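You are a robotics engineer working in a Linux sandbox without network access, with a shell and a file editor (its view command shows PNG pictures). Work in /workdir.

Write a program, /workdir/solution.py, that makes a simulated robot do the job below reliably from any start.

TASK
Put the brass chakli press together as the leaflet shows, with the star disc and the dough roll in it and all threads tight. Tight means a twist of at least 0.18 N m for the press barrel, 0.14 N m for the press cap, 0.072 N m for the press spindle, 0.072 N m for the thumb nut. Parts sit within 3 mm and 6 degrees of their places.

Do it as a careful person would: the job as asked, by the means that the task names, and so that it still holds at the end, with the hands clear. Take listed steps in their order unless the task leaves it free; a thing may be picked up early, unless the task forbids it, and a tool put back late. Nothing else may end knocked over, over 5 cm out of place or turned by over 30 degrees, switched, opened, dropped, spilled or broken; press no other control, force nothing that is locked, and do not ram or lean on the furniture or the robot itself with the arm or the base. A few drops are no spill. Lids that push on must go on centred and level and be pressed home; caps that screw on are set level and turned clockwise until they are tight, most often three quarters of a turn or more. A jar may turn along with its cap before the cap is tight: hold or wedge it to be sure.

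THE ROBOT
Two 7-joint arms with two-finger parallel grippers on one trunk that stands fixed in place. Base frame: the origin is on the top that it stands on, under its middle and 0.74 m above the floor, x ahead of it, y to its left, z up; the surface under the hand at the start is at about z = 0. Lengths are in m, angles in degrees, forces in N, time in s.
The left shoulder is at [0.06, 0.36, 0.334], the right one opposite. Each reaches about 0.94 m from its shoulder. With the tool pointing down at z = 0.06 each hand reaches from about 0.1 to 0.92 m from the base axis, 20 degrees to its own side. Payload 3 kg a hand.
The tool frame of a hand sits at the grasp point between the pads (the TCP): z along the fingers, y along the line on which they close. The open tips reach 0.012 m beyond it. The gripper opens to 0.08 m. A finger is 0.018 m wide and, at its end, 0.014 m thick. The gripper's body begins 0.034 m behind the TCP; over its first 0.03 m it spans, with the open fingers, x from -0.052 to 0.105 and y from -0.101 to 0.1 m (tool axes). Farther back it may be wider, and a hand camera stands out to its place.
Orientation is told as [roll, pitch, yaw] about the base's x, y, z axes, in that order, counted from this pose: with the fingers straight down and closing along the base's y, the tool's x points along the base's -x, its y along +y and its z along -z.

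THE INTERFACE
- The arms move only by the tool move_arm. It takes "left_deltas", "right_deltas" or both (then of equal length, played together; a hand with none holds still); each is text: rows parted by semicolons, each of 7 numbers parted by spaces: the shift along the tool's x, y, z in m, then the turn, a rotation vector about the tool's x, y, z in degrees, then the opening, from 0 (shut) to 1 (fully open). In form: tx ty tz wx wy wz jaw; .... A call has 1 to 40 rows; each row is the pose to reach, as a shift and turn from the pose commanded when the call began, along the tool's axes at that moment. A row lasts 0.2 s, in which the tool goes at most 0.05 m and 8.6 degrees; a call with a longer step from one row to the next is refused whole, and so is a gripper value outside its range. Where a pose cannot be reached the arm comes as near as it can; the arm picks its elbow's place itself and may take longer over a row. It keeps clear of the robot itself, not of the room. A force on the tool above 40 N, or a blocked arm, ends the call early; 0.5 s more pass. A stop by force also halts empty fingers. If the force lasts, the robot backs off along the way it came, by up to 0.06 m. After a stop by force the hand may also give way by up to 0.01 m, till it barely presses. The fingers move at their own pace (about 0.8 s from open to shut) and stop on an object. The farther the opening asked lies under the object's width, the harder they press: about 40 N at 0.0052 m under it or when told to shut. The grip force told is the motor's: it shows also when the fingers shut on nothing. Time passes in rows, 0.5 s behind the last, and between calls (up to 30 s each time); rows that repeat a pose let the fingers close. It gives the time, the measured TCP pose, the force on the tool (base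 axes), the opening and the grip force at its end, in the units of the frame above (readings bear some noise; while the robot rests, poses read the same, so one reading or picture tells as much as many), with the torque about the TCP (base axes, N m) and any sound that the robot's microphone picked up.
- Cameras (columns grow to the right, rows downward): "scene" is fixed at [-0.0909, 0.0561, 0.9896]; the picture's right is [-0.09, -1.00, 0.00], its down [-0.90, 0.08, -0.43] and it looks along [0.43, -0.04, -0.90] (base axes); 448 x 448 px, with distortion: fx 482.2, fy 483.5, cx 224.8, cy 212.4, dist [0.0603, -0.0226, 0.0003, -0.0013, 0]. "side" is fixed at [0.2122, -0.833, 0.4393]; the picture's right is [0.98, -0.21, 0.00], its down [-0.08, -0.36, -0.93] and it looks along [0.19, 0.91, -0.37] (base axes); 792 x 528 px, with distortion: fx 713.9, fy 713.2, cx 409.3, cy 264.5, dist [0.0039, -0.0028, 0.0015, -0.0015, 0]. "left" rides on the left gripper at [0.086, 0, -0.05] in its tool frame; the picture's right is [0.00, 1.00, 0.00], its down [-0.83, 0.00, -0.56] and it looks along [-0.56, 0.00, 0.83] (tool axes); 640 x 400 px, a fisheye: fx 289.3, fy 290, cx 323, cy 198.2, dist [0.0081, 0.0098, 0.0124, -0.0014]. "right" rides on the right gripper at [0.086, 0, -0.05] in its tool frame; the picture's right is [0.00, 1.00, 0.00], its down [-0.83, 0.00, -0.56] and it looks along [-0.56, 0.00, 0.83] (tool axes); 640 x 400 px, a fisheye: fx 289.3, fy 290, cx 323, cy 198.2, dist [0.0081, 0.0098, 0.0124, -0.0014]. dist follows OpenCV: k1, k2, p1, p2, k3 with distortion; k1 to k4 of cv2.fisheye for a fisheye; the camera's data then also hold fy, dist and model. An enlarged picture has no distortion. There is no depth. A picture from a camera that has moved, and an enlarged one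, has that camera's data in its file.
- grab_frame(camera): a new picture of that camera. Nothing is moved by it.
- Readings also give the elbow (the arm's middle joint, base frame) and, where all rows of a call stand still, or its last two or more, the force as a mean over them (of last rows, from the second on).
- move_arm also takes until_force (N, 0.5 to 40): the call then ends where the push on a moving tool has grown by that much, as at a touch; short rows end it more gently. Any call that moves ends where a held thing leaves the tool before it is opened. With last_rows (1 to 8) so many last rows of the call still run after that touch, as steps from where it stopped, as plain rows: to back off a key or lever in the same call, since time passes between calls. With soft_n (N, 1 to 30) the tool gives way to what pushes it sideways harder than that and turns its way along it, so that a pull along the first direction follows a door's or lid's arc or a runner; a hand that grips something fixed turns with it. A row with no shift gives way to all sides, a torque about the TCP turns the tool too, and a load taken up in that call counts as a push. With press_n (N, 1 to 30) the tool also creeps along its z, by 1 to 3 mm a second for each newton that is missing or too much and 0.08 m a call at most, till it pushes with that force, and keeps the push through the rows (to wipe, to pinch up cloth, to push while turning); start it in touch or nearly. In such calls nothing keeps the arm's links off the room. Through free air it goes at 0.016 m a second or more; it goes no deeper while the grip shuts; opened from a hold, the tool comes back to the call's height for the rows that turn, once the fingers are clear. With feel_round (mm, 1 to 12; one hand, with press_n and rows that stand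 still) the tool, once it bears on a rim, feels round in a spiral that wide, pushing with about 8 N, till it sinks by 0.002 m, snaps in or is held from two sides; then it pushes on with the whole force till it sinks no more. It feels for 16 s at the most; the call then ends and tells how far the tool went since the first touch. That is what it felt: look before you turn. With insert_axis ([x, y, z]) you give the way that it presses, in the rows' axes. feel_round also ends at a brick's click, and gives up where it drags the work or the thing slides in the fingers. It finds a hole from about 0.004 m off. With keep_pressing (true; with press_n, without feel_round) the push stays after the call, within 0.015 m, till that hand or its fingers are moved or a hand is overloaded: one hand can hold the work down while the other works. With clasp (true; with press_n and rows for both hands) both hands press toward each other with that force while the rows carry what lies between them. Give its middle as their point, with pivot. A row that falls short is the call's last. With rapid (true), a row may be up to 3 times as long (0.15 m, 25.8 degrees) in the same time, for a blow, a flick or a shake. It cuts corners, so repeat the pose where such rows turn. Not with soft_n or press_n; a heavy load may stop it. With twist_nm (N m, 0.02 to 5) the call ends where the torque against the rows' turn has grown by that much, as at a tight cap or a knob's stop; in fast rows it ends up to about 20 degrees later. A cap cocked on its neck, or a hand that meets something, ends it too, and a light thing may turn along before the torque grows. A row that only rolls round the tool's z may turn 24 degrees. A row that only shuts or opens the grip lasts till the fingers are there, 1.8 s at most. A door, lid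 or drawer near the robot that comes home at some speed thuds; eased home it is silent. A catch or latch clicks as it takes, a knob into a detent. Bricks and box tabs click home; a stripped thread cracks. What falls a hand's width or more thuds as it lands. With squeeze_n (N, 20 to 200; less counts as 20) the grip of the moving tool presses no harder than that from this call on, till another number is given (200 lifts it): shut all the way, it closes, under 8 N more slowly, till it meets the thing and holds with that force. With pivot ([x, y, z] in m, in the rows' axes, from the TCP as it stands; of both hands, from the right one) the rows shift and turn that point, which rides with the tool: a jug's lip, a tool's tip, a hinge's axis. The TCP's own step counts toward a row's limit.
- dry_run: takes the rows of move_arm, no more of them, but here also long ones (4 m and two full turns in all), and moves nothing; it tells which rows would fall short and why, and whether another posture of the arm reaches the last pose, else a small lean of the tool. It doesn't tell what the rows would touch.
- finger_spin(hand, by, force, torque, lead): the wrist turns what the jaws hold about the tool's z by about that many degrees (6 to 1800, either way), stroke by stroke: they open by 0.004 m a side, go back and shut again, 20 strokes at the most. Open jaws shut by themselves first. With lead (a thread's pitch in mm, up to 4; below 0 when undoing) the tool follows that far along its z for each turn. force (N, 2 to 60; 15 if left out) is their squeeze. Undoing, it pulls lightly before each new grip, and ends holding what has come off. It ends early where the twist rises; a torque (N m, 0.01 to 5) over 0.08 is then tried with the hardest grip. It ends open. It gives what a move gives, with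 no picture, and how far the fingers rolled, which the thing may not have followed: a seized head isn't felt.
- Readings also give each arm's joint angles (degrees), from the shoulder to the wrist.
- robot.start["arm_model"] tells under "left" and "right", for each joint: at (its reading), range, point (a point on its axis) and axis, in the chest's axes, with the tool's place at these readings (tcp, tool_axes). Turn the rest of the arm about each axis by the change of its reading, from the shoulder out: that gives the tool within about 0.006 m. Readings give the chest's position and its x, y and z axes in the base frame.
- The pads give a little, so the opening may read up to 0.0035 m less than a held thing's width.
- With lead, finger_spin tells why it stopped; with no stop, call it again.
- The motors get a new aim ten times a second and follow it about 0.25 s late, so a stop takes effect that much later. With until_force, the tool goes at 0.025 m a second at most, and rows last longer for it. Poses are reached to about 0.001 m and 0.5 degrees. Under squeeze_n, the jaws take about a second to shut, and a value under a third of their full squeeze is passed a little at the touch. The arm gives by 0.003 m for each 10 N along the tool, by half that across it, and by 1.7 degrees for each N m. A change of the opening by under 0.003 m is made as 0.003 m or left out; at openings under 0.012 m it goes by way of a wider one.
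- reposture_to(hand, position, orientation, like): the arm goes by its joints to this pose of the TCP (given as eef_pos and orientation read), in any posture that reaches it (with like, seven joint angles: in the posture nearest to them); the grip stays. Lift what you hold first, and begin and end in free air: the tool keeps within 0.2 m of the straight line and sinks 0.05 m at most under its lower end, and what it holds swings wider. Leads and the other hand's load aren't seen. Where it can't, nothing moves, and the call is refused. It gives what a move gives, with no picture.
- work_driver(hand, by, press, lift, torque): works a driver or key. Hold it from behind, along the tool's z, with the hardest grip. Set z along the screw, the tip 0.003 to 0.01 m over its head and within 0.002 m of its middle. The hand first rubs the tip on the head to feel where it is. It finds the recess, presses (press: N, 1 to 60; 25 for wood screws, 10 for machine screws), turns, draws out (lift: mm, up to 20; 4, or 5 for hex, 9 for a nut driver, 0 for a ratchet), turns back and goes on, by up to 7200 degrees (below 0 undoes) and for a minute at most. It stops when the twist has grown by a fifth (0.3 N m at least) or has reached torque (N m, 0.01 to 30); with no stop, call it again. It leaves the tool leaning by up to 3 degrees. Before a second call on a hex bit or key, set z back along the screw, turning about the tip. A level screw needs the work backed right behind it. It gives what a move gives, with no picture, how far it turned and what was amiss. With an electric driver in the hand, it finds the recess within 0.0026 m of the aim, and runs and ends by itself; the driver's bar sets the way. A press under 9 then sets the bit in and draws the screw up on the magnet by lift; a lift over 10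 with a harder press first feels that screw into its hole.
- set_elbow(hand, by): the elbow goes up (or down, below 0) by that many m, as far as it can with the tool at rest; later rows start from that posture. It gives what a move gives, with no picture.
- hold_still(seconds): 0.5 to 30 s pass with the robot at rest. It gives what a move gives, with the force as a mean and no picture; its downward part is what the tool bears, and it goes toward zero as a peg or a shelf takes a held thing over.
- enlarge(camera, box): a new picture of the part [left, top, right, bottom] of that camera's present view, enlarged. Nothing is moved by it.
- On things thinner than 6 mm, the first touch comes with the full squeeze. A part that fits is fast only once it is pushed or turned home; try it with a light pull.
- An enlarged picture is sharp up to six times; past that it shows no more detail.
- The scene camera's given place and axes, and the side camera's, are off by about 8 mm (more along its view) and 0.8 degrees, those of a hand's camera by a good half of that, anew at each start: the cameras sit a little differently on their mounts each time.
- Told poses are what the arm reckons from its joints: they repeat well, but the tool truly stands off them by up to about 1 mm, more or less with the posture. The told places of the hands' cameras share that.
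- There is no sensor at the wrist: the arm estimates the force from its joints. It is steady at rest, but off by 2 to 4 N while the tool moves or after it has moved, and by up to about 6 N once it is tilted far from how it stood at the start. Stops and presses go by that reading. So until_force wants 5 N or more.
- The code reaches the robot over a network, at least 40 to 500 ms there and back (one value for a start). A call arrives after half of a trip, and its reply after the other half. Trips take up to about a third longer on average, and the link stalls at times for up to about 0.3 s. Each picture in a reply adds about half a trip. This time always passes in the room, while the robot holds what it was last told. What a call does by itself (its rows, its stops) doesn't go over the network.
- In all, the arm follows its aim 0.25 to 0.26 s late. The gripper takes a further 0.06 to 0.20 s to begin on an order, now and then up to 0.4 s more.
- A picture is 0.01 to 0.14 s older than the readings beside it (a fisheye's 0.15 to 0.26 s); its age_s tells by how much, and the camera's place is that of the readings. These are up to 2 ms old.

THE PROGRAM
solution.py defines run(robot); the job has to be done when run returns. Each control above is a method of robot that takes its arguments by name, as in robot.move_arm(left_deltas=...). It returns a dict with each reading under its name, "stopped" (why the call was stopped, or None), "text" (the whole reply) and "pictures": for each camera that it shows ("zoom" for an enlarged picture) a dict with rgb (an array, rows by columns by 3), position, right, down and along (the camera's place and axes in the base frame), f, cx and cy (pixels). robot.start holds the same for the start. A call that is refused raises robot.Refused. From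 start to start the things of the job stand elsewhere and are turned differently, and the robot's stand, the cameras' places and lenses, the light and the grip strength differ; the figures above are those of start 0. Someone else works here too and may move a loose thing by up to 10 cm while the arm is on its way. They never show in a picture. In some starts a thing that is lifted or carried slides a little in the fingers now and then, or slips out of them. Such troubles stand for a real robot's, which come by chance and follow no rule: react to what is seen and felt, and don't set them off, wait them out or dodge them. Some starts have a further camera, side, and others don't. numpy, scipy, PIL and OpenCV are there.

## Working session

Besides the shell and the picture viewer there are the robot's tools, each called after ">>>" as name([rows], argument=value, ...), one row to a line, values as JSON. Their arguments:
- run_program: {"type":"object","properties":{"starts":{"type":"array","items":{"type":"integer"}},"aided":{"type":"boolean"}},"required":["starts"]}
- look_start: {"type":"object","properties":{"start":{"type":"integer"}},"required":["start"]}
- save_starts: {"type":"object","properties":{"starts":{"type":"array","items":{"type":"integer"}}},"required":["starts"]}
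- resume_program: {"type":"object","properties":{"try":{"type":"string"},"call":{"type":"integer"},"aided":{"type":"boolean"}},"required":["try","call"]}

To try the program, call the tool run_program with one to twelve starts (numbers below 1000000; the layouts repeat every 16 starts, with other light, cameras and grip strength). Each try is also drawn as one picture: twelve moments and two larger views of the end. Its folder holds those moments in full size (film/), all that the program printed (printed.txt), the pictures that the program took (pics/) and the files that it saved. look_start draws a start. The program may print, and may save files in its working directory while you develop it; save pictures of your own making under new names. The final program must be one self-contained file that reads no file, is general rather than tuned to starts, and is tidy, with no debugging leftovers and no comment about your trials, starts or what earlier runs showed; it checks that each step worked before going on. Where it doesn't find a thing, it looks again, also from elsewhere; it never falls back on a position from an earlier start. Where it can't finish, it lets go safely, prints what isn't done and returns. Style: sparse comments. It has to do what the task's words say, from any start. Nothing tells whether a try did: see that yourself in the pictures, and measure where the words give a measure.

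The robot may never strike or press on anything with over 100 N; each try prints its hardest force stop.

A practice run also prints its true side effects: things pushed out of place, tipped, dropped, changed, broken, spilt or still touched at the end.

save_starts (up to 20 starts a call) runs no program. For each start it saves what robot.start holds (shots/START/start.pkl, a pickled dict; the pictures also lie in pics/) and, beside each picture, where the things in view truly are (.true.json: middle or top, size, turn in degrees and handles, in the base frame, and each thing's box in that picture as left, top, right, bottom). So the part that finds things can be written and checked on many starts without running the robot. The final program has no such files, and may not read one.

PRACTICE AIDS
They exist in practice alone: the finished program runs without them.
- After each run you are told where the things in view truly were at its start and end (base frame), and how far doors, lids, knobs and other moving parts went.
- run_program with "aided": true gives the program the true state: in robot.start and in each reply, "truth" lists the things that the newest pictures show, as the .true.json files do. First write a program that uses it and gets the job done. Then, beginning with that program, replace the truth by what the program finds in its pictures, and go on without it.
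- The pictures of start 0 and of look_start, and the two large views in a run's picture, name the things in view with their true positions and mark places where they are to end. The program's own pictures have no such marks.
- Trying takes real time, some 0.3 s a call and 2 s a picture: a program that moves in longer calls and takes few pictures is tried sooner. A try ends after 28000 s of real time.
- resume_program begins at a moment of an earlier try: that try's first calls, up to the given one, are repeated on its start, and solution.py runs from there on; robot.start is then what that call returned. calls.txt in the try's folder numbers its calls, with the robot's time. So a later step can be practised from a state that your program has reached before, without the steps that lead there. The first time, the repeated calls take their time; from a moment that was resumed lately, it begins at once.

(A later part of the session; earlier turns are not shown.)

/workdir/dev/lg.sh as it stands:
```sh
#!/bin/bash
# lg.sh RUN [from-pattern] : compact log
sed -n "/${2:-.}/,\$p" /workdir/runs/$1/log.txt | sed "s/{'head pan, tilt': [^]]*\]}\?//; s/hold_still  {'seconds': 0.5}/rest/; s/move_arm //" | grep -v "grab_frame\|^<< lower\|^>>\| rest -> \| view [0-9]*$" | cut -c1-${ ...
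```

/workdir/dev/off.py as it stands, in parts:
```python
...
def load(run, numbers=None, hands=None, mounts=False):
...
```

View /workdir/dev/leaf.png

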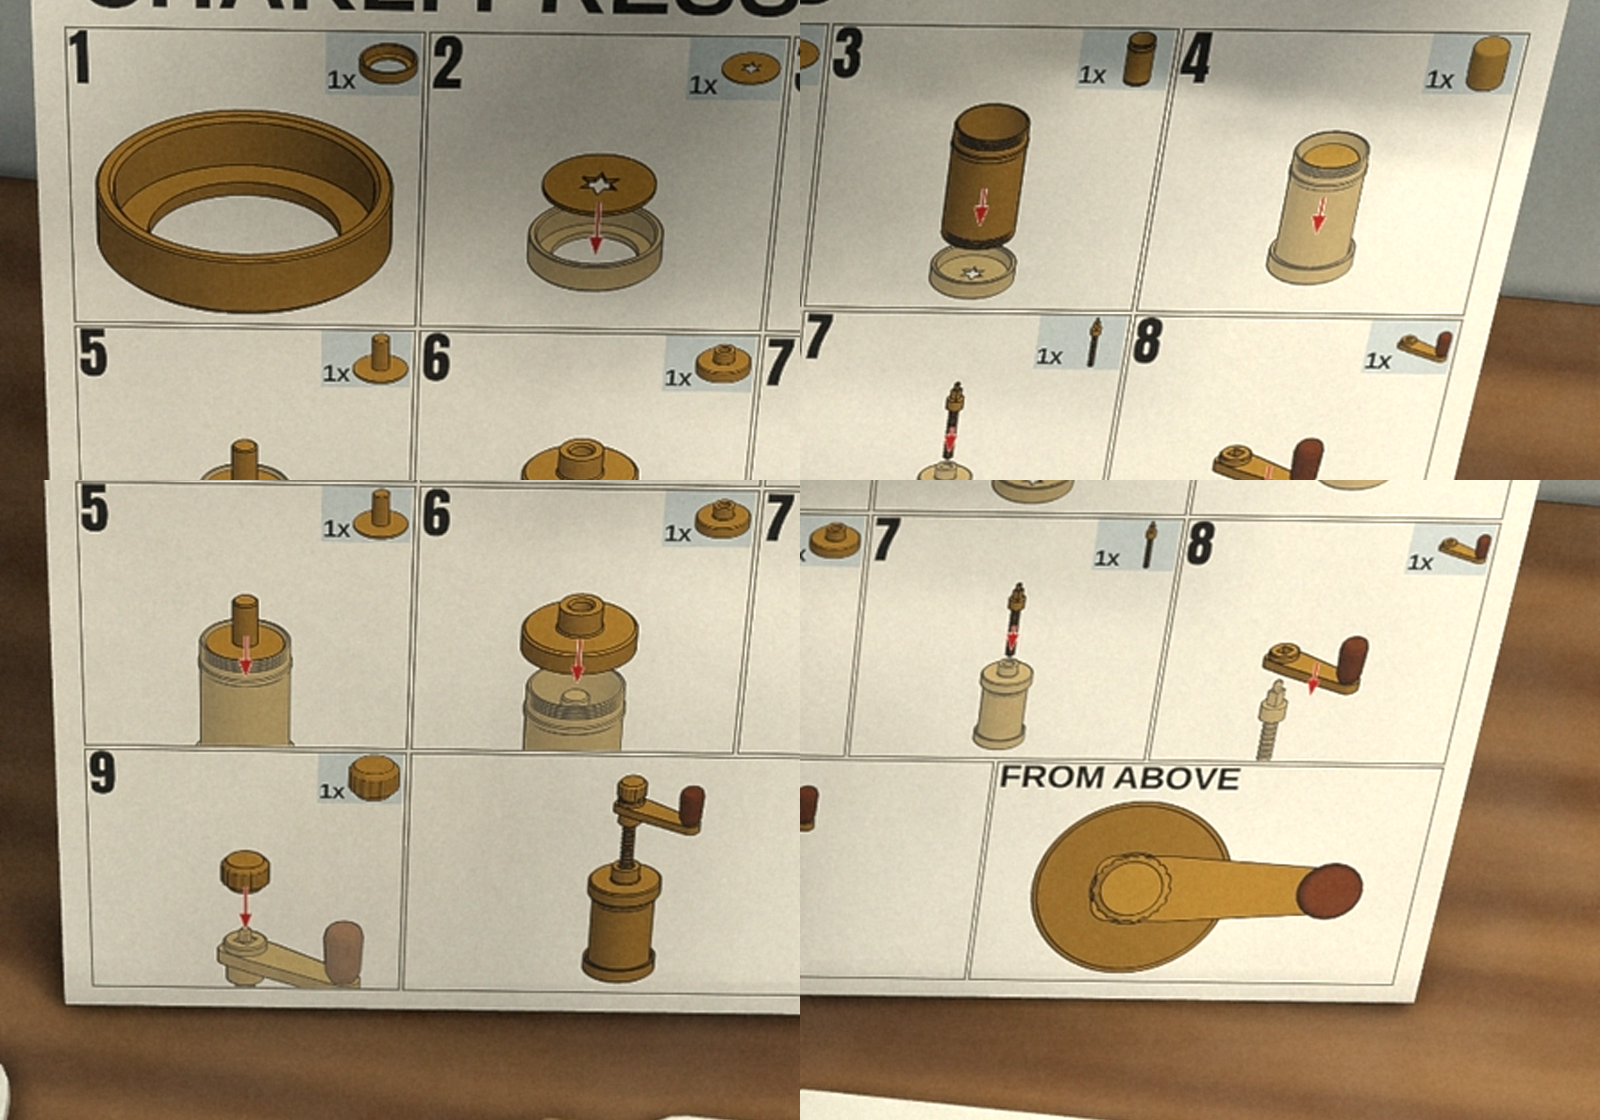

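```bash
cd /workdir && python3 -c "
import json,glob
f=glob.glob('shots/12/pics/*scene*.true.json')[0]
d=json.load(open(f))
for t in (d if isinstance(d,list) else d.get('things',d)): print({k:v for k,v in t.items() if k!='box'})
"; dev/lg.sh 025_start12 . 220 | head -70
```

```text
{'name': 'press ring', 'centre': [0.285, 0.03, 0.007], 'size': [0.058, 0.058, 0.014], 'yaw': -90.0, 'tilt': 0, 'foot_top_z': [0.0, 0.014]}
{'name': 'star disc', 'centre': [0.365, 0.245, 0.023], 'size': [0.048, 0.048, 0.002], 'yaw': -90.0, 'tilt': 0, 'foot_top_z': [0.022, 0.024]}
{'name': 'dough roll', 'centre': [0.279, 0.235, 0.033], 'size': [0.041, 0.041, 0.05], 'yaw': 11.0, 'tilt': 0, 'foot_top_z': [0.008, 0.058]}
{'name': 'press piston', 'centre': [0.229, 0.332, 0.025], 'size': [0.043, 0.043, 0.033], 'yaw': -54.0, 'tilt': 0, 'foot_top_z': [0.008, 0.041]}
{'name': 'press crank', 'centre': [0.401, -0.197, 0.03], 'size': [0.077, 0.019, 0.043], 'yaw': 25.0, 'tilt': 0, 'foot_top_z': [0.008, 0.051]}
{'name': 'press barrel', 'centre': [0.387, -0.121, 0.033], 'size': [0.05, 0.05, 0.09], 'yaw': 62.0, 'tilt': 90, 'foot_top_z': [0.008, 0.058]}
{'name': 'press cap', 'centre': [0.245, -0.13, 0.022], 'size': [0.058, 0.058, 0.027], 'yaw': 158.0, 'tilt': 0, 'foot_top_z': [0.008, 0.035]}
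{'name': 'press spindle', 'centre': [0.36, -0.25, 0.059], 'size': [0.018, 0.018, 0.102], 'yaw': 90.0, 'tilt': 0, 'foot_top_z': [0.008, 0.11]}
{'name': 'thumb nut', 'centre': [0.228, -0.23, 0.017], 'size': [0.023, 0.023, 0.017], 'yaw': -64.0, 'tilt': 0, 'foot_top_z': [0.008, 0.025]}
{'name': 'chakli press leaflet', 'centre': [0.581, 0.002, 0.133], 'size': [0.42, 0.193, 0.265], 'yaw': -91.0, 'tilt': 0, 'foot_top_z': [0.0, 0.265]}
{'name': 'sieve disc', 'centre': [0.365, 0.175, 0.023], 'size': [0.048, 0.048, 0.002], 'yaw': -90.0, 'tilt': 0, 'foot_top_z': [0.022, 0.024]}
{'name': 'white crank board', 'centre': [0.305, -0.185, 0.022], 'size': [0.23, 0.22, 0.044], 'yaw': -90.0, 'tilt': 0, 'foot_top_z': [0.0, 0.044]}
{'name': 'ribbon disc', 'centre': [0.365, 0.315, 0.023], 'size': [0.048, 0.048, 0.002], 'yaw': -90.0, 'tilt': 0, 'foot_top_z': [0.022, 0.024]}
{'name': 'white disc board', 'centre': [0.305, 0.245, 0.011], 'size': [0.23, 0.22, 0.022], 'yaw': -90.0, 'tilt': 0, 'foot_top_z': [0.0, 0.022]}
  TRUE crank [255, 28] yaw 180 tilt 2 z [230, 274] | spindle [285, 28] yaw 133 tilt 0 z [88, 190] | ring [285, 28] yaw 82 tilt 0 z [0, 14] rel [47, 51]
   #554 9 rows to 0 0 0 -0 -0 -178 0  -> l t806.4 p[0.2855, 0.0286, 0.2448] o[-0.1, 0.3, -2.6] F[0.6, 1.0, -1.3] Tz0.06 gap0.0185 g45 q[34, -20, 23, 152, 11, 47, 45]  
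OFFSET (0, 0)
   #555 7 rows to 0.0002 0.0003 0.03 0.07 -0.28 0 0 {'until_force': 8.0} -> l t808.4 p[0.2855, 0.0284, 0.2145] o[0.1, 0.0, -2.1] F[-0.8, -0.3, 0.3] Tz-0.06 gap0.0185 g45 q[33, -16, 24, 154, 10, 41, 47]  
   #556 3 rows to 0.0003 0.0004 0.0057 0.27 0.02 0.5 0 {'until_force': 8.0} -> l t809.7 p[0.2853, 0.0287, 0.2089] o[-0.4, 0.0, -2.5] F[-0.1, 0.2, -1.7] Tz-0.06 gap0.0185 g45 q[33, -15, 24, 154, 10, 39, 46]  
   #557 3 rows to 0.0003 0.0003 0.0031 -0.23 0.02 0.1 0 {'until_force': 8.0} -> l t810.9 p[0.2849, 0.0296, 0.2054] o[-0.4, 0.1, -2.5] F[0.6, 0.5, -0.9] Tz-0.01 gap0.0185 g45 q[33, -15, 24, 155, 10, 39, 46]  
   #558 2 rows to -0.0001 -0.0002 0.0066 -0.23 -0.08 0 0 {'until_force': 5} -> l t811.9 p[0.2851, 0.0294, 0.199] o[0.0, -0.1, -2.6] F[-0.4, 0.6, 0.2] Tz-0.03 gap0.0185 g45 q[33, -14, 24, 155, 9, 38, 47]  
   #559 4 rows to 0 -0.0003 0.0062 0.17 0.12 -0.1 0 {'until_force': 5} -> l t813.4 p[0.2846, 0.0292, 0.1955] o[0.0, -0.1, -2.6] F[-0.1, -0.2, -1.5] Tz0.05 gap0.0185 g45 q[32, -13, 25, 155, 9, 37, 47] STOP in row 4 (left 
touch True
  TRUE crank [315, 28] yaw -3 tilt 2 z [181, 225] | spindle [285, 28] yaw 133 tilt 0 z [88, 190] | ring [285, 28] yaw 82 tilt 0 z [0, 14] rel [-136, 51]
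   #561 9 rows to 0 0 0 0 0 20 0 {'press_n': 5, 'soft_n': 2} -> l t816.1 p[0.2843, 0.0287, 0.1949] o[-0.3, -0.3, -22.4] F[2.0, 2.1, 4.2] Tz0.03 gap0.0185 g45 q[35, -13, 22, 155, 8, 37, 28]  
  TRUE crank [312, 17] yaw -23 tilt 2 z [180, 224] | spindle [285, 28] yaw 133 tilt 0 z [87, 190] | ring [285, 28] yaw 82 tilt 0 z [0, 14] rel [-156, 51]
   #563 9 rows to 0 0 0 0 0 20 0 {'press_n': 5, 'soft_n': 2} -> l t818.7 p[0.2838, 0.0293, 0.1923] o[0.1, -0.4, -42.5] F[0.7, 1.1, -1.4] Tz0.03 gap0.0185 g44 q[37, -12, 20, 155, 7, 36, 9]  
  TRUE crank [306, 9] yaw -43 tilt 2 z [178, 222] | spindle [285, 28] yaw 133 tilt 0 z [88, 190] | ring [285, 28] yaw 82 tilt 0 z [0, 14] rel [-176, 51]
   #565 5 rows to 0 0 0 0 0 0 0 {'press_n': 8, 'soft_n': 2} -> l t820.5 p[0.2844, 0.0294, 0.1836] o[0.1, -0.4, -42.5] F[-0.3, 1.4, 1.8] Tz-0.09 gap0.0185 g45 q[37, -11, 20, 156, 6, 34, 9]  
  TRUE crank [307, 9] yaw -43 tilt 2 z [169, 213] | spindle [285, 28] yaw 135 tilt 0 z [87, 190] | ring [285, 28] yaw 83 tilt 0 z [0, 14] rel [-178, 52]
   #567 6 rows to 0 0 -0.03 0 0 0 0  -> l t822.5 p[0.2842, 0.029, 0.2134] o[0.1, -0.4, -42.5] F[0.2, 0.5, -1.8] Tz0.07 gap0.0185 g45 q[38, -15, 19, 154, 8, 40, 8]  
  TRUE crank [307, 9] yaw -43 tilt 2 z [199, 243] | spindle [285, 28] yaw 135 tilt 0 z [88, 190] | ring [285, 28] yaw 83 tilt 0 z [0, 14] rel [-178, 52]
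   #569 3 rows to 0 0 0 0 0 -47.1 0  -> l t823.9 p[0.2839, 0.0294, 0.2128] o[-0.1, -0.3, 4.4] F[0.5, 0.5, -2.3] Tz0.10 gap0.0185 g45 q[31, -16, 26, 154, 11, 40, 52]  
OFFSET (0.8, 0)
   #570 3 rows to -0.0011 -0.0003 0.0041 0.07 0.32 -0 0 {'until_force': 8.0} -> l t825.2 p[0.285, 0.0294, 0.209] o[-0.1, -0.2, 4.7] F[-0.4, -0.8, -1.2] Tz-0.06 gap0.0185 g45 q[30, -15, 26, 154, 10, 40, 53]  
   #571 3 rows to -0.0008 -0.0005 0.0032 0.07 0.22 0.3 0 {'until_force': 8.0} -> l t826.4 p[0.2861, 0.0287, 0.2061] o[-0.2, 0.3, 4.2] F[0.7, 0.3, -1.3] Tz0.02 gap0.0185 g45 q[30, -15, 26, 154, 11, 40, 52]  
   #572 2 rows to 0.0001 0.0002 0.0073 -0.03 -0.28 0 0 {'until_force': 5} -> l t827.4 p[0.2858, 0.0286, 0.199] o[-0.1, -0.1, 4.2] F[-0.8, -0.4, -1.3] Tz-0.07 gap0.0185 g45 q[30, -14, 27, 155, 10, 38, 53]  
   #573 4 rows to -0 0.0003 0.0062 0.07 0.12 -0 0 {'until_force': 5} -> l t829.1 p[0.2856, 0.0284, 0.1959] o[-0.1, -0.1, 4.2] F[-0.3, 0.6, 0.1] Tz0.04 gap0.0185 g45 q[30, -13, 27, 155, 10, 37, 53] STOP in row 4 (left han
touch True
  TRUE crank [316, 31] yaw 4 tilt 2 z [181, 225] | spindle [285, 28] yaw 135 tilt 0 z [87, 190] | ring [285, 28] yaw 83 tilt 0 z [0, 14] rel [-131, 52]
   #575 9 rows to 0 0 0 0 0 20 0 {'press_n': 5, 'soft_n': 2} -> l t831.7 p[0.2854, 0.0283, 0.1957] o[-0.1, -0.5, -15.8] F[-0.7, 2.0, 4.9] Tz0.02 gap0.0185 g45 q[33, -13, 24, 155, 8, 37, 34]  
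  TRUE crank [315, 20] yaw -16 tilt 1 z [181, 225] | spindle [285, 28] yaw 135 tilt 0 z [87, 190] | ring [285, 28] yaw 83 tilt 0 z [0, 14] rel [-151, 52]
   #577 9 rows to 0 0 0 0 0 20 0 {'press_n': 5, 'soft_n': 2} -> l t834.3 p[0.285, 0.029, 0.1939] o[0.2, -0.4, -35.5] F[-2.0, 1.1, 3.7] Tz0.18 gap0.0185 g45 q[35, -13, 22, 155, 7, 36, 15]  
  TRUE crank [310, 11] yaw -36 tilt 1 z [180, 223] | spindle [286, 28] yaw 135 tilt 0 z [87, 190] | ring [285, 28] yaw 83 tilt 0 z [0, 14] rel [-171, 52]
   #579 9 rows to 0 0 0 0 0 20 0 {'press_n': 5, 'soft_n': 2} -> l t837.0 p[0.2859, 0.0286, 0.188] o[0.8, -0.5, -55.5] F[-1.0, 0.9, 3.4] Tz0.08 gap0.0185 g45 q[37, -11, 20, 155, 5, 35, -3]  
  TRUE crank [303, 3] yaw -56 tilt 0 z [174, 217] | spindle [287, 27] yaw 129 tilt 0 z [87, 190] | ring [287, 27] yaw 77 tilt 0 z [0, 14] rel [175, 52]
   #581 5 rows to 0 0 0 0 0 0 0 {'press_n': 8, 'soft_n': 2} -> l t838.8 p[0.2859, 0.0285, 0.187] o[0.8, -0.5, -55.5] F[-1.1, 1.6, 4.3] Tz-0.00 gap0.0185 g45 q[37, -11, 20, 155, 5, 35, -3]  
  TRUE crank [303, 3] yaw -56 tilt 0 z [173, 216] | spindle [287, 27] yaw 129 tilt 0 z [87, 190] | ring [287, 27] yaw 77 tilt 0 z [0, 14] rel [175, 52]
   #583 6 rows to 0 0 -0.03 0 0 0 0  -> l t840.8 p[0.2848, 0.0293, 0.2149] o[0.7, -0.4, -55.6] F[-0.5, -0.8, -2.0] Tz0.00 gap0.0185 g45 q[38, -16, 19, 154, 7, 40, -5]  
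  TRUE crank [302, 4] yaw -56 tilt 1 z [201, 244] | spindle [286, 27] yaw 128 tilt 0 z [88, 190] | ring [286, 27] yaw 77 tilt 0 z [0, 14] rel [176, 51]
   #585 3 rows to 0 0 0 0 0 -59.6 0  -> l t842.3 p[0.2851, 0.0286, 0.215] o[-0.2, -0.6, 3.6] F[-0.5, 0.2, -1.1] Tz0.02 gap0.0185 g45 q[29, -16, 28, 154, 11, 40, 51]  
OFFSET (0, 1.4)
   #586 4 rows to 0 0.0013 0.0063 -0.03 0.62 -0 0 {'until_force': 8.0} -> l t843.7 p[0.2848, 0.0301, 0.2092] o[-0.3, 0.0, 4.0] F[-0.2, 0.8, -0.9] Tz-0.04 gap0.0185 g45 q[29, -16, 28, 154, 12, 40, 51]  
   #587 3 rows to -0.0003 0.0003 0.0034 -0.13 0.02 0.4 0 {'until_force': 8.0} -> l t844.9 p[0.2858, 0.0304, 0.2049] o[-0.3, 0.1, 3.5] F[-1.1, 0.3, -0.9] Tz-0.04 gap0.0185 g45 q[29, -15, 28, 155, 11, 39, 51]  
   #588 2 rows to 0.0003 0.0001 0.0061 -0.13 -0.08 0 0 {'until_force': 5} -> l t846.1 p[0.2848, 0.0299, 0.2021] o[0.0, -0.1, 3.4] F[0.7, -0.9, -1.4] Tz-0.05 gap0.0185 g45 q[29, -15, 28, 155, 11, 38, 51] STOP in row 2 (le
touch True
  TRUE crank [315, 32] yaw 3 tilt 1 z [187, 231] | spindle [286, 28] yaw 128 tilt 0 z [88, 190] | ring [286, 27] yaw 77 tilt 0 z [0, 14] rel [-125, 51]
   #590 9 rows to 0 0 0 0 0 20 0 {'press_n': 5, 'soft_n': 2} -> l t848.8 p[0.286, 0.0297, 0.1955] o[-0.5, -0.5, -16.6] F[1.0, -0.3, 5.0] Tz-0.14 gap0.0185 g45 q[31, -13, 26, 155, 10, 36, 32]  
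  TRUE crank [315, 21] yaw -17 tilt 2 z [181, 225] | spindle [286, 28] yaw 128 tilt 0 z [87, 190] | ring [286, 27] yaw 77 tilt 0 z [0, 14] rel [-145, 51]
   #592 9 rows to 0 0 0 0 0 20 0 {'press_n': 5, 'soft_n': 2} -> l t851.4 p[0.2858, 0.0295, 0.1948] o[0.1, 0.2, -36.8] F[0.8, -0.4, 3.2] Tz-0.05 gap0.0185 g45 q[34, -13, 23, 155, 8, 37, 13]  
  TRUE crank [310, 11] yaw -37 tilt 1 z [180, 224] | spindle [286, 28] yaw 128 tilt 0 z [87, 190] | ring [286, 27] yaw 77 tilt 0 z [0, 14] rel [-165, 51]
   #594 9 rows to 0 0 0 0 0 20 0 {'press_n': 5, 'soft_n': 2} -> l t854.0 p[0.2856, 0.0289, 0.1896] o[0.2, 0.3, -56.5] F[-1.0, -0.1, 2.1] Tz-0.05 gap0.0185 g45 q[36, -12, 21, 155, 7, 36, -6]  
  TRUE crank [303, 3] yaw -57 tilt 1 z [174, 219] | spindle [286, 28] yaw 127 tilt 0 z [87, 190] | ring [286, 28] yaw 76 tilt 0 z [0, 14] rel [176, 51]
   #596 5 rows to 0 0 0 0 0 0 0 {'press_n': 8, 'soft_n': 2} -> l t855.8 p[0.2858, 0.0287, 0.1877] o[0.2, 0.3, -56.4] F[-1.7, 1.5, 5.8] Tz-0.05 gap0.0185 g45 q[36, -11, 21, 155, 6, 36, -5]  
  TRUE crank [303, 3] yaw -56 tilt 1 z [172, 217] | spindle [286, 27] yaw 127 tilt 0 z [87, 190] | ring [286, 28] yaw 76 tilt 0 z [0, 14] rel [177, 51]
   #598 6 rows to 0 0 -0.03 0 0 0 0  -> l t857.9 p[0.2852, 0.0291, 0.2162] o[0.1, 0.4, -56.5] F[0.1, 0.2, -2.9] Tz0.06 gap0.0185 g45 q[36, -15, 20, 154, 8, 42, -6]  
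  TRUE crank [302, 3] yaw -57 tilt 1 z [200, 245] | spindle [286, 28] yaw 127 tilt 0 z [88, 190] | ring [286, 28] yaw 76 tilt 0 z [0, 14] rel [176, 51]
   #600 4 rows to 0 0 0 0 0 -61.5 0  -> l t859.5 p[0.2855, 0.0295, 0.2159] o[0.2, -0.1, 4.4] F[0.0, 0.7, -3.1] Tz0.06 gap0.0185 g45 q[28, -17, 29, 154, 12, 42, 51]  
OFFSET (-1.8, 0)
   #601 4 rows to 0.0016 -0.0003 0.0072 0.37 0.12 0 0 {'until_force': 8.0} -> l t861.0 p[0.2836, 0.0292, 0.2079] o[-0.3, 0.1, 5.0] F[0.1, -0.3, -2.1] Tz-0.08 gap0.0185 g45 q[28, -16, 30, 155, 12, 40, 52]  
   #602 2 rows to 0.0004 -0.0001 0.0021 -0.13 -0.07 0.6 0 {'until_force': 8.0} -> l t862.1 p[0.2837, 0.0284, 0.2064] o[-0.4, 0.2, 4.5] F[0.3, 0.0, 0.0] Tz0.03 gap0.0185 g45 q[28, -15, 30, 154, 12, 39, 51]  
   #603 2 rows to 0.0002 0.0003 0.0076 -0.23 -0.18 0 0 {'until_force': 5} -> l t863.1 p[0.2835, 0.0286, 0.1984] o[0.2, -0.2, 4.5] F[1.3, -0.2, -1.2] Tz-0.09 gap0.0185 g45 q[27, -14, 30, 155, 11, 38, 52]  
   #604 3 rows to 0.0002 0.0003 0.0056 0.37 0.22 0 0 {'until_force': 5} -> l t864.7 p[0.2835, 0.029, 0.1956] o[-0.3, -0.2, 4.5] F[0.6, 0.2, 0.3] Tz0.02 gap0.0185 g45 q[27, -14, 30, 155, 12, 37, 52] STOP in row 3 (left ha
touch True
  TRUE crank [314, 31] yaw 4 tilt 2 z [181, 225] | spindle [286, 28] yaw 127 tilt 0 z [87, 190] | ring [286, 28] yaw 76 tilt 0 z [0, 14] rel [-123, 51]
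   #606 9 rows to 0 0 0 0 0 20 0 {'press_n': 5, 'soft_n': 2} -> l t867.3 p[0.2837, 0.0292, 0.1956] o[0.0, -0.2, -15.3] F[0.5, 2.1, 3.7] Tz-0.02 gap0.0185 g45 q[30, -14, 28, 155, 10, 37, 33]  
  TRUE crank [313, 21] yaw -15 tilt 1 z [181, 225] | spindle [286, 27] yaw 127 tilt 0 z [87, 190] | ring [286, 28] yaw 76 tilt 0 z [0, 14] rel [-142, 51]
   #608 9 rows to 0 0 0 0 0 20 0 {'press_n': 5, 'soft_n': 2} -> l t869.9 p[0.2837, 0.0292, 0.1956] o[-0.1, -0.2, -35.4] F[1.2, 1.0, 2.4] Tz-0.02 gap0.0185 g45 q[32, -13, 25, 155, 9, 37, 14]  
  TRUE crank [308, 12] yaw -35 tilt 1 z [181, 225] | spindle [286, 27] yaw 127 tilt 0 z [87, 190] | ring [286, 28] yaw 75 tilt 0 z [0, 14] rel [-162, 52]
   #610 9 rows to 0 0 0 0 0 20 0 {'press_n': 5, 'soft_n': 2} -> l t872.5 p[0.2836, 0.0301, 0.1919] o[-0.7, 0.3, -55.5] F[0.8, -1.1, -2.0] Tz-0.16 gap0.0185 g45 q[35, -12, 22, 155, 9, 37, -6]  
  TRUE crank [301, 5] yaw -56 tilt 2 z [177, 222] | spindle [284, 28] yaw 127 tilt 1 z [88, 191] | ring [286, 28] yaw 75 tilt 1 z [0, 15] rel [177, 52]
   #612 5 rows to 0 0 0 0 0 0 0 {'press_n': 8, 'soft_n': 2} -> l t874.4 p[0.2847, 0.029, 0.1833] o[-0.5, -0.1, -55.5] F[2.6, -0.6, 4.8] Tz-0.15 gap0.0185 g46 q[35, -11, 22, 155, 8, 35, -6]  
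  TRUE crank [302, 4] yaw -56 tilt 2 z [169, 213] | spindle [285, 27] yaw 126 tilt 0 z [87, 190] | ring [286, 27] yaw 75 tilt 0 z [0, 14] rel [178, 51]
   #614 6 rows to 0 0 -0.03 0 0 0 0  -> l t876.4 p[0.2839, 0.0294, 0.2102] o[-0.6, 0.3, -55.5] F[0.0, 0.5, -2.4] Tz-0.02 gap0.0185 g45 q[35, -15, 21, 154, 9, 40, -7]  
```

```bash
cd /workdir && cat dev/e5.py; for r in 012 013 021 022; do echo "=== $r"; grep -h "press_n\|TRUE\|^ring" runs/${r}_start12/log.txt | sed "s/{'head pan, tilt': [^]]*\]}\?//; s/move_arm //; s/p\[[^]]*\] //; s/gap.*q\[[^]]*\]//; s/ z \[[^]]*\]//g; s/tilt [0-9]*//g" | cut -c1-150 | tail -34; done
```

```text
def run(robot):
    for t in robot.start.get('truth', []): TRUTH[t['name']] = t
    job = Job(robot); job.get_to_know(); checkpoint(job, 'known')
    room = job.room
    h = job.fetch(DISC); job.aim(h); checkpoint(job, 'disc_aimed')
    log('touch', job.lower(h, 0.0165)); room.look(h, room.press[0].points, 0.015)
    job.let_go(h, 0.008); h.move(shift(z=0.07) @ h.tool)
    room.press.append(Thing(DISC, room.press[0].where @ shift(z=0.003))); h.rest(); room.look(h, room.press[0].points, 0.015)
    checkpoint(job, 'disc')
    h = job.fetch(BARREL); job.aim(h); checkpoint(job, 'barrel_aimed')
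=== 012
   #165 4 rows to 0 0 0 0 0 0 0 {'press_n': 20} -> r t241.4 o[0.0, -0.1, -93.2] F[-4.2, -5.6, 19.5] Tz-0.17   
   #166 3 rows to 0 0 0 0 0 -60 0 {'press_n': 20} -> r t242.9 o[0.3, 0.0, -33.5] F[-0.2, -2.1, 19.9] Tz0.17   
ring -33.0 [0.285, 0.032, 0.007] barrel 65.0 [0.009, 0.099]
   #171 4 rows to 0 0 0 0 0 0 0 {'press_n': 20} -> r t249.3 o[0.0, -0.1, -104.9] F[-4.6, -4.9, 20.2] Tz-0.15   
   #172 3 rows to 0 0 0 0 0 -60 0 {'press_n': 20} -> r t250.7 o[0.1, 0.0, -44.9] F[-3.9, -1.7, 18.6] Tz0.16   
ring 26.0 [0.283, 0.033, 0.007] barrel 124.0 [0.009, 0.099]
   #177 4 rows to 0 0 0 0 0 0 0 {'press_n': 20} -> r t257.5 o[0.1, -0.1, -105.2] F[-5.1, -6.1, 20.1] Tz-0.04   
   #178 1 rows to 0 0 0 0 0 10 0 {'press_n': 20} -> r t258.2 o[0.1, 0.0, -105.2] F[-0.2, -2.0, 0.4] Tz-0.05  STOP stopped in row 1 (right hand): the a
   #179 1 rows to 0 0 0 0 0 10 0 {'press_n': 20} -> r t259.0 o[0.1, 0.0, -105.2] F[0.1, -1.7, -0.1] Tz-0.01   {'right hand out of reach, approached as
   #180 1 rows to 0 0 0 0 0 10 0 {'press_n': 20} -> r t259.9 o[0.1, 0.0, -105.2] F[0.4, -1.5, -0.1] Tz-0.03   {'right hand out of reach, approached as
   #181 1 rows to 0 0 0 0 0 10 0 {'press_n': 20} -> r t260.7 o[0.1, 0.0, -105.2] F[0.5, -1.5, -0.3] Tz-0.03   {'right hand out of reach, approached as
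ring 27.0 [0.285, 0.033, 0.007] barrel 125.0 [0.009, 0.099]
   #183 1 rows to 0 0 0 0 0 10 0 {'press_n': 20} -> r t261.7 o[0.1, 0.0, -105.2] F[0.2, -1.6, -0.1] Tz-0.02   {'right hand out of reach, approached as
   #184 1 rows to 0 0 0 0 0 10 0 {'press_n': 20} -> r t262.6 o[0.1, 0.0, -105.2] F[0.4, -1.6, -0.1] Tz-0.02   {'right hand out of reach, approached as
   #185 1 rows to 0 0 0 0 0 10 0 {'press_n': 20} -> r t263.4 o[0.1, 0.0, -105.2] F[0.4, -1.5, -0.2] Tz-0.01   {'right hand out of reach, approached as
   #186 1 rows to 0 0 0 0 0 10 0 {'press_n': 20} -> r t264.2 o[0.1, 0.0, -105.2] F[0.2, -1.6, -0.2] Tz-0.02   {'right hand out of reach, approached as
ring 27.0 [0.285, 0.033, 0.007] barrel 125.0 [0.009, 0.099]
   #188 1 rows to 0 0 0 0 0 10 0 {'press_n': 20} -> r t265.3 o[0.1, 0.0, -105.2] F[0.5, -1.6, -0.1] Tz-0.03   {'right hand out of reach, approached as
   #189 1 rows to 0 0 0 0 0 10 0 {'press_n': 20} -> r t266.1 o[0.1, 0.0, -105.2] F[0.6, -1.5, -0.1] Tz-0.02   {'right hand out of reach, approached as
   #190 1 rows to 0 0 0 0 0 10 0 {'press_n': 20} -> r t267.0 o[0.1, 0.0, -105.2] F[0.4, -1.6, 0.0] Tz-0.02   {'right hand out of reach, approached as 
   #191 1 rows to 0 0 0 0 0 10 0 {'press_n': 20} -> r t267.8 o[0.1, 0.0, -105.2] F[0.5, -1.6, -0.2] Tz-0.02   {'right hand out of reach, approached as
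ring 27.0 [0.285, 0.033, 0.007] barrel 125.0 [0.009, 0.099]
   #193 1 rows to 0 0 0 0 0 10 0 {'press_n': 20} -> r t268.8 o[0.1, 0.0, -105.2] F[0.4, -1.6, -0.3] Tz-0.02   {'right hand out of reach, approached as
   #194 1 rows to 0 0 0 0 0 10 0 {'press_n': 20} -> r t269.8 o[0.1, 0.0, -105.2] F[0.5, -1.7, -0.2] Tz-0.02   {'right hand out of reach, approached as
   #195 1 rows to 0 0 0 0 0 10 0 {'press_n': 20} -> r t270.6 o[0.1, 0.0, -105.2] F[0.5, -1.6, -0.2] Tz-0.01   {'right hand out of reach, approached as
   #196 1 rows to 0 0 0 0 0 10 0 {'press_n': 20} -> r t271.4 o[0.1, 0.0, -105.2] F[0.5, -1.5, -0.2] Tz-0.02   {'right hand out of reach, approached as
ring 27.0 [0.285, 0.033, 0.007] barrel 125.0 [0.009, 0.099]
   #198 1 rows to 0 0 0 0 0 10 0 {'press_n': 20} -> r t272.5 o[0.1, 0.0, -105.2] F[0.6, -1.7, -0.2] Tz-0.03   {'right hand out of reach, approached as
   #199 1 rows to 0 0 0 0 0 10 0 {'press_n': 20} -> r t273.3 o[0.1, 0.0, -105.2] F[0.7, -1.5, -0.2] Tz-0.03   {'right hand out of reach, approached as
   #200 1 rows to 0 0 0 0 0 10 0 {'press_n': 20} -> r t274.2 o[0.1, 0.0, -105.2] F[0.5, -1.6, 0.0] Tz-0.02   {'right hand out of reach, approached as 
   #201 1 rows to 0 0 0 0 0 10 0 {'press_n': 20} -> r t275.0 o[0.1, 0.0, -105.2] F[0.5, -1.6, 0.0] Tz-0.02   {'right hand out of reach, approached as 
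ring 27.0 [0.285, 0.033, 0.007] barrel 125.0 [0.009, 0.099]
=== 013
   #165 4 rows to 0 0 0 0 0 0 0 {'press_n': 20} -> r t242.3 o[-0.1, -0.1, -93.0] F[-1.4, -6.1, 19.0] Tz-0.02   
   #166 15 rows to 0 0 0 0 0 -60 0 {'press_n': 20} -> r t246.5 o[-0.1, -0.3, -32.9] F[-1.5, -3.3, 20.0] Tz-0.04   
ring -91.0 [0.285, 0.031, 0.007] barrel 65.0 [0.007, 0.097]
   #171 4 rows to 0 0 0 0 0 0 0 {'press_n': 20} -> r t255.1 o[0.1, 0.0, -98.8] F[-2.3, -5.5, 18.7] Tz0.15   
   #172 15 rows to 0 0 0 0 0 -60 0 {'press_n': 20} -> r t259.3 o[0.1, -0.3, -38.7] F[0.2, -4.6, 19.2] Tz-0.05   
ring -92.0 [0.285, 0.032, 0.007] barrel 125.0 [0.006, 0.096]
   #177 4 rows to 0 0 0 0 0 0 0 {'press_n': 20} -> r t267.8 o[0.2, -0.1, -100.6] F[-3.2, -6.4, 19.2] Tz-0.03   
   #178 1 rows to 0 0 0 0 0 10 0 {'press_n': 20} -> r t268.6 o[0.2, -0.1, -110.3] F[-2.9, -5.2, 19.2] Tz-0.08   
   #179 1 rows to 0 0 0 0 0 10 0 {'press_n': 20} -> r t269.5 o[0.2, -0.1, -120.3] F[-2.6, -5.3, 19.6] Tz-0.12   
   #180 1 rows to 0 0 0 0 0 10 0 {'press_n': 20} -> r t270.3 o[0.1, -0.1, -130.4] F[-3.2, -3.9, 18.1] Tz-0.05   
   #181 1 rows to 0 0 0 0 0 10 0 {'press_n': 20} -> r t271.1 o[0.1, -0.1, -140.5] F[-4.6, -3.9, 19.3] Tz-0.00   
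ring -92.0 [0.285, 0.032, 0.007] barrel 85.0 [0.005, 0.095]
   #183 1 rows to 0 0 0 0 0 10 0 {'press_n': 20} -> r t272.2 o[0.1, -0.1, -150.2] F[-3.9, -0.4, 17.1] Tz-0.10   
   #184 1 rows to 0 0 0 0 0 10 0 {'press_n': 20} -> r t273.1 o[0.1, -0.1, -160.3] F[-6.2, -2.4, 20.4] Tz-0.08   
   #185 1 rows to 0 0 0 0 0 10 0 {'press_n': 20} -> r t273.9 o[0.2, -0.1, -170.5] F[-6.0, -2.4, 21.2] Tz-0.15   
   #186 1 rows to 0 0 0 0 0 10 0 {'press_n': 20} -> r t274.7 o[0.1, -0.1, 179.6] F[-5.6, 0.4, 19.6] Tz0.02   
ring -93.0 [0.286, 0.032, 0.007] barrel 45.0 [0.005, 0.095]
   #188 1 rows to 0 0 0 0 0 10 0 {'press_n': 20} -> r t275.8 o[0.2, -0.1, 169.8] F[-5.6, 3.6, 17.3] Tz-0.10   
   #189 1 rows to 0 0 0 0 0 10 0 {'press_n': 20} -> r t276.6 o[0.2, -0.1, 159.7] F[-4.4, 1.8, 19.9] Tz-0.11   
   #190 1 rows to 0 0 0 0 0 10 0 {'press_n': 20} -> r t277.4 o[0.2, -0.1, 149.7] F[-3.2, 2.5, 19.6] Tz-0.33   
   #191 1 rows to 0 0 0 0 0 10 0 {'press_n': 20} -> r t278.2 o[0.1, -0.1, 139.5] F[-1.8, 3.1, 20.3] Tz-0.18   
ring -96.0 [0.287, 0.031, 0.007] barrel 5.0 [0.005, 0.095]
   #193 1 rows to 0 0 0 0 0 10 0 {'press_n': 20} -> r t279.3 o[0.2, -0.1, 129.7] F[0.0, 2.0, 16.3] Tz-0.15   
   #194 1 rows to 0 0 0 0 0 10 0 {'press_n': 20} -> r t280.2 o[0.1, 0.0, 119.8] F[2.4, -2.6, 23.2] Tz-0.48   
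   #195 1 rows to 0 0 0 0 0 10 0 {'press_n': 20} -> r t281.0 o[-0.3, -0.1, 110.0] F[1.9, 1.3, 15.7] Tz-0.37   
   #196 1 rows to 0 0 0 0 0 10 0 {'press_n': 20} -> r t281.8 o[-0.4, -0.1, 99.8] F[-0.9, -1.1, 18.7] Tz-0.33   
ring -123.0 [0.287, 0.03, 0.007] barrel -34.0 [0.005, 0.095]
   #198 1 rows to 0 0 0 0 0 10 0 {'press_n': 20} -> r t283.0 o[-0.3, -0.3, 89.9] F[0.6, -1.7, 20.1] Tz-0.37   
   #199 1 rows to 0 0 0 0 0 10 0 {'press_n': 20} -> r t283.8 o[-0.2, -0.3, 79.7] F[2.4, 0.5, 16.9] Tz-0.19   
   #200 1 rows to 0 0 0 0 0 10 0 {'press_n': 20} -> r t284.6 o[-0.2, -0.3, 69.6] F[2.8, -1.1, 16.3] Tz-0.28   
   #201 1 rows to 0 0 0 0 0 10 0 {'press_n': 20} -> r t285.4 o[-0.1, -0.2, 59.8] F[-0.1, 0.1, 23.5] Tz-0.21   
ring -161.0 [0.286, 0.031, 0.007] barrel -73.0 [0.005, 0.095]
=== 021
   #392 4 rows to 0 0 0 0 0 40 0 {'press_n': 16, 'soft_n': 2} -> l t577.4 o[0.1, 0.0, -70.9] F[-0.7, 1.2, 15.9] Tz-0.20   
  TRUE cap [287, 27] yaw -35  | barrel [287, 27] yaw -88  | ring [287, 27] yaw -175  rel [53, 87]
   #394 4 rows to 0 0 0 0 0 40 0 {'press_n': 16, 'soft_n': 2} -> l t579.1 o[0.0, -0.1, -110.7] F[-1.6, 1.3, 15.0] Tz-0.01   
  TRUE cap [285, 27] yaw -74  | barrel [285, 27] yaw -121  | ring [285, 27] yaw 153  rel [47, 86]
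   #396 4 rows to 0 0 0 0 0 40 0 {'press_n': 16, 'soft_n': 2} -> l t581.0 o[0.0, 0.0, -150.8] F[-0.7, -1.4, 15.6] Tz-0.18   
  TRUE cap [284, 28] yaw -114  | barrel [284, 28] yaw -161  | ring [284, 28] yaw 114  rel [47, 85]
   #398 4 rows to 0 0 0 0 0 40 0 {'press_n': 16, 'soft_n': 2} -> l t582.7 o[-0.1, 0.0, 169.6] F[-0.8, 0.9, 14.4] Tz-0.21   
  TRUE cap [284, 30] yaw -153  | barrel [284, 30] yaw 160  | ring [284, 30] yaw 75  rel [47, 85]
   #400 4 rows to 0 0 0 0 0 40 0 {'press_n': 16, 'soft_n': 2} -> l t584.4 o[-0.1, 0.0, 129.7] F[-0.9, 1.2, 16.7] Tz-0.19   
  TRUE cap [285, 31] yaw 167  | barrel [285, 31] yaw 120  | ring [285, 31] yaw 35  rel [47, 85]
   #402 4 rows to 0 0 0 0 0 40 0 {'press_n': 16, 'soft_n': 2} -> l t586.1 o[0.0, -0.1, 89.7] F[0.1, 1.3, 13.5] Tz-0.08   
  TRUE cap [286, 32] yaw 127  | barrel [286, 32] yaw 80  | ring [286, 32] yaw -5  rel [47, 85]
   #408 4 rows to 0 0 0 0 0 30 0 {'press_n': 4, 'soft_n': 2} -> l t594.1 o[0.0, 0.1, -61.2] F[-2.0, 1.1, 4.0] Tz0.01   
  TRUE cap [285, 32] yaw 97  | barrel [285, 32] yaw 50  | ring [285, 32] yaw -35  rel [47, 85]
   #410 4 rows to 0 0 0 0 0 30 0 {'press_n': 4, 'soft_n': 2} -> l t595.7 o[0.0, 0.0, -91.4] F[-0.4, -1.0, 2.9] Tz0.02   
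  TRUE cap [285, 32] yaw 67  | barrel [285, 32] yaw 20  | ring [285, 32] yaw -65  rel [47, 85]
   #412 4 rows to 0 0 0 0 0 30 0 {'press_n': 8, 'soft_n': 2} -> l t597.4 o[0.0, 0.0, -121.1] F[-0.8, -0.7, 10.2] Tz-0.06   
  TRUE cap [286, 32] yaw 37  | barrel [286, 32] yaw -9  | ring [286, 32] yaw -94  rel [46, 85]
   #414 4 rows to 0 0 0 0 0 30 0 {'press_n': 8, 'soft_n': 2} -> l t599.1 o[-0.1, 0.0, -151.3] F[0.5, -1.4, 6.3] Tz-0.03   
  TRUE cap [286, 32] yaw 8  | barrel [286, 32] yaw -39  | ring [286, 32] yaw -124  rel [47, 85]
   #416 4 rows to 0 0 0 0 0 30 0 {'press_n': 16, 'soft_n': 2} -> l t600.8 o[0.0, 0.1, 179.0] F[-0.6, 2.2, 14.6] Tz-0.19   
  TRUE cap [286, 31] yaw -21  | barrel [286, 31] yaw -68  | ring [286, 31] yaw -153  rel [47, 85]
   #418 4 rows to 0 0 0 0 0 30 0 {'press_n': 16, 'soft_n': 2} -> l t602.4 o[-0.1, 0.3, 149.1] F[-0.7, 2.2, 17.6] Tz-0.17   
  TRUE cap [286, 30] yaw -50  | barrel [286, 30] yaw -97  | ring [286, 30] yaw 178  rel [47, 85]
   #420 4 rows to 0 0 0 0 0 30 0 {'press_n': 24, 'soft_n': 2} -> l t604.0 o[-0.2, 0.2, 119.2] F[0.2, 0.6, 27.3] Tz-0.24   
  TRUE cap [286, 29] yaw -79  | barrel [286, 29] yaw -125  | ring [286, 29] yaw 151  rel [46, 84]
   #422 4 rows to 0 0 0 0 0 30 0 {'press_n': 24, 'soft_n': 2} -> l t605.6 o[0.0, 0.1, 89.3] F[-0.5, -0.1, 22.2] Tz-0.16   
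  TRUE cap [286, 29] yaw -106  | barrel [286, 29] yaw -153  | ring [286, 29] yaw 123  rel [47, 84]
  TRUE cap [286, 30] yaw -107  | barrel [286, 30] yaw -153  | ring [286, 30] yaw 123  rel [46, 84]
  TRUE spindle [286, 30] yaw -140  | cap [286, 30] yaw -107  rel [-33]
=== 022
  TRUE spindle [286, 30] yaw -140  | cap [286, 30] yaw -107  | barrel [286, 30] yaw -153  | ring [286, 30] yaw 123  rel [-33, 46, 84]
   #464 32 rows to -0.0009 -0.0003 -0 3.56 0.84 -119.94 0 {'press_n': 6, 'soft_n': 2} -> l t671.8 o[0.0, 1.8, 132.3] F[-1.3, 0.9, 5.6] Tz-0.08   
  TRUE spindle [286, 30] yaw -21  | cap [286, 30] yaw -107  | barrel [286, 30] yaw -154  | ring [286, 30] yaw 122  rel [86, 47, 84]
   #470 14 rows to 0 0 0 -0 -0 -120 0 {'press_n': 8, 'soft_n': 2} -> l t682.3 o[0.1, 0.2, 133.0] F[0.1, -0.4, 6.6] Tz0.08   
  TRUE spindle [286, 30] yaw 100  | cap [286, 30] yaw -107  | barrel [286, 30] yaw -154  | ring [286, 30] yaw 122  rel [-153, 47, 84]
   #476 14 rows to 0 0 0 -0 -0 -120 0 {'press_n': 8, 'soft_n': 2} -> l t693.3 o[0.0, 0.1, 136.8] F[-1.8, -2.6, 7.1] Tz0.08   
  TRUE spindle [285, 30] yaw -141  | cap [286, 30] yaw -107  | barrel [286, 30] yaw -154  | ring [286, 30] yaw 122  rel [-34, 47, 84]
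   #482 14 rows to 0 0 0 -0 -0 -120 0 {'press_n': 8, 'soft_n': 2} -> l t703.8 o[-0.4, 0.5, 138.4] F[-1.0, 0.9, 7.1] Tz-0.01   
  TRUE spindle [286, 30] yaw -22  | cap [286, 30] yaw -107  | barrel [286, 30] yaw -154  | ring [286, 30] yaw 122  rel [85, 47, 84]
   #488 14 rows to 0 0 0 -0 -0 -120 0 {'press_n': 8, 'soft_n': 2} -> l t714.4 o[0.3, -0.1, 139.3] F[-3.1, 0.3, 6.1] Tz0.00   
  TRUE spindle [286, 30] yaw 97  | cap [286, 30] yaw -107  | barrel [286, 30] yaw -154  | ring [286, 30] yaw 122  rel [-156, 47, 84]
   #494 14 rows to 0 0 0 -0 -0 -120 0 {'press_n': 8, 'soft_n': 2} -> l t725.1 o[-0.3, 0.2, 140.9] F[1.6, 0.6, 7.6] Tz-0.05   
  TRUE spindle [286, 30] yaw -143  | cap [286, 30] yaw -107  | barrel [286, 30] yaw -154  | ring [286, 30] yaw 122  rel [-36, 47, 84]
   #500 14 rows to 0 0 0 -0 -0 -120 0 {'press_n': 8, 'soft_n': 2} -> l t735.8 o[0.0, 0.6, 140.5] F[1.0, -0.8, 6.9] Tz0.08   
  TRUE spindle [287, 29] yaw -21  | cap [287, 29] yaw 58  | barrel [287, 29] yaw 11  | ring [287, 29] yaw -73  rel [-79, 47, 84]
   #507 4 rows to 0 0 0 0 0 30 0 {'press_n': 8, 'soft_n': 2} -> l t745.1 o[-0.1, 0.1, -8.5] F[-0.9, 0.0, 8.5] Tz-0.13   
  TRUE spindle [287, 29] yaw -50  | cap [287, 29] yaw 28  | barrel [287, 29] yaw -18  | ring [287, 29] yaw -103  rel [-78, 46, 85]
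   #509 4 rows to 0 0 0 0 0 30 0 {'press_n': 14, 'soft_n': 2} -> l t746.7 o[-0.1, 0.2, -38.5] F[-1.0, 2.6, 15.9] Tz-0.10   
  TRUE spindle [288, 28] yaw -80  | cap [288, 28] yaw -1  | barrel [288, 28] yaw -48  | ring [288, 28] yaw -132  rel [-79, 47, 84]
   #511 4 rows to 0 0 0 0 0 30 0 {'press_n': 14, 'soft_n': 2} -> l t748.3 o[0.0, -0.1, -68.4] F[-1.7, 1.5, 14.9] Tz-0.13   
  TRUE spindle [287, 28] yaw -109  | cap [287, 28] yaw -31  | barrel [287, 28] yaw -77  | ring [287, 28] yaw -161  rel [-78, 46, 84]
   #513 4 rows to 0 0 0 0 0 30 0 {'press_n': 20, 'soft_n': 2} -> l t749.9 o[0.1, -0.3, -98.3] F[-0.4, -1.8, 17.2] Tz-0.14   
  TRUE spindle [287, 27] yaw -138  | cap [287, 27] yaw -60  | barrel [287, 27] yaw -106  | ring [287, 27] yaw 170  rel [-78, 46, 84]
   #515 4 rows to 0 0 0 0 0 30 0 {'press_n': 20, 'soft_n': 2} -> l t751.5 o[0.0, -0.1, -128.1] F[-0.5, -0.2, 20.1] Tz-0.23   
  TRUE spindle [285, 27] yaw -167  | cap [285, 27] yaw -88  | barrel [285, 27] yaw -135  | ring [285, 27] yaw 141  rel [-79, 47, 84]
   #517 4 rows to 0 0 0 0 0 30 0 {'press_n': 28, 'soft_n': 2} -> l t753.1 o[0.2, 0.0, -157.8] F[2.2, -2.0, 27.1] Tz-0.19   
  TRUE spindle [286, 27] yaw 163  | cap [286, 27] yaw -118  | barrel [286, 27] yaw -165  | ring [286, 27] yaw 112  rel [-79, 47, 83]
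   #519 4 rows to 0 0 0 0 0 30 0 {'press_n': 28, 'soft_n': 2} -> l t754.8 o[0.0, 0.0, 172.2] F[0.8, 0.1, 25.9] Tz-0.29   
  TRUE spindle [286, 28] yaw 133  | cap [286, 28] yaw -148  | barrel [286, 28] yaw 165  | ring [286, 28] yaw 82  rel [-79, 47, 83]
  TRUE spindle [285, 28] yaw 133  | cap [285, 28] yaw -148  | barrel [285, 28] yaw 165  | ring [285, 28] yaw 82  rel [-79, 47, 83]
```

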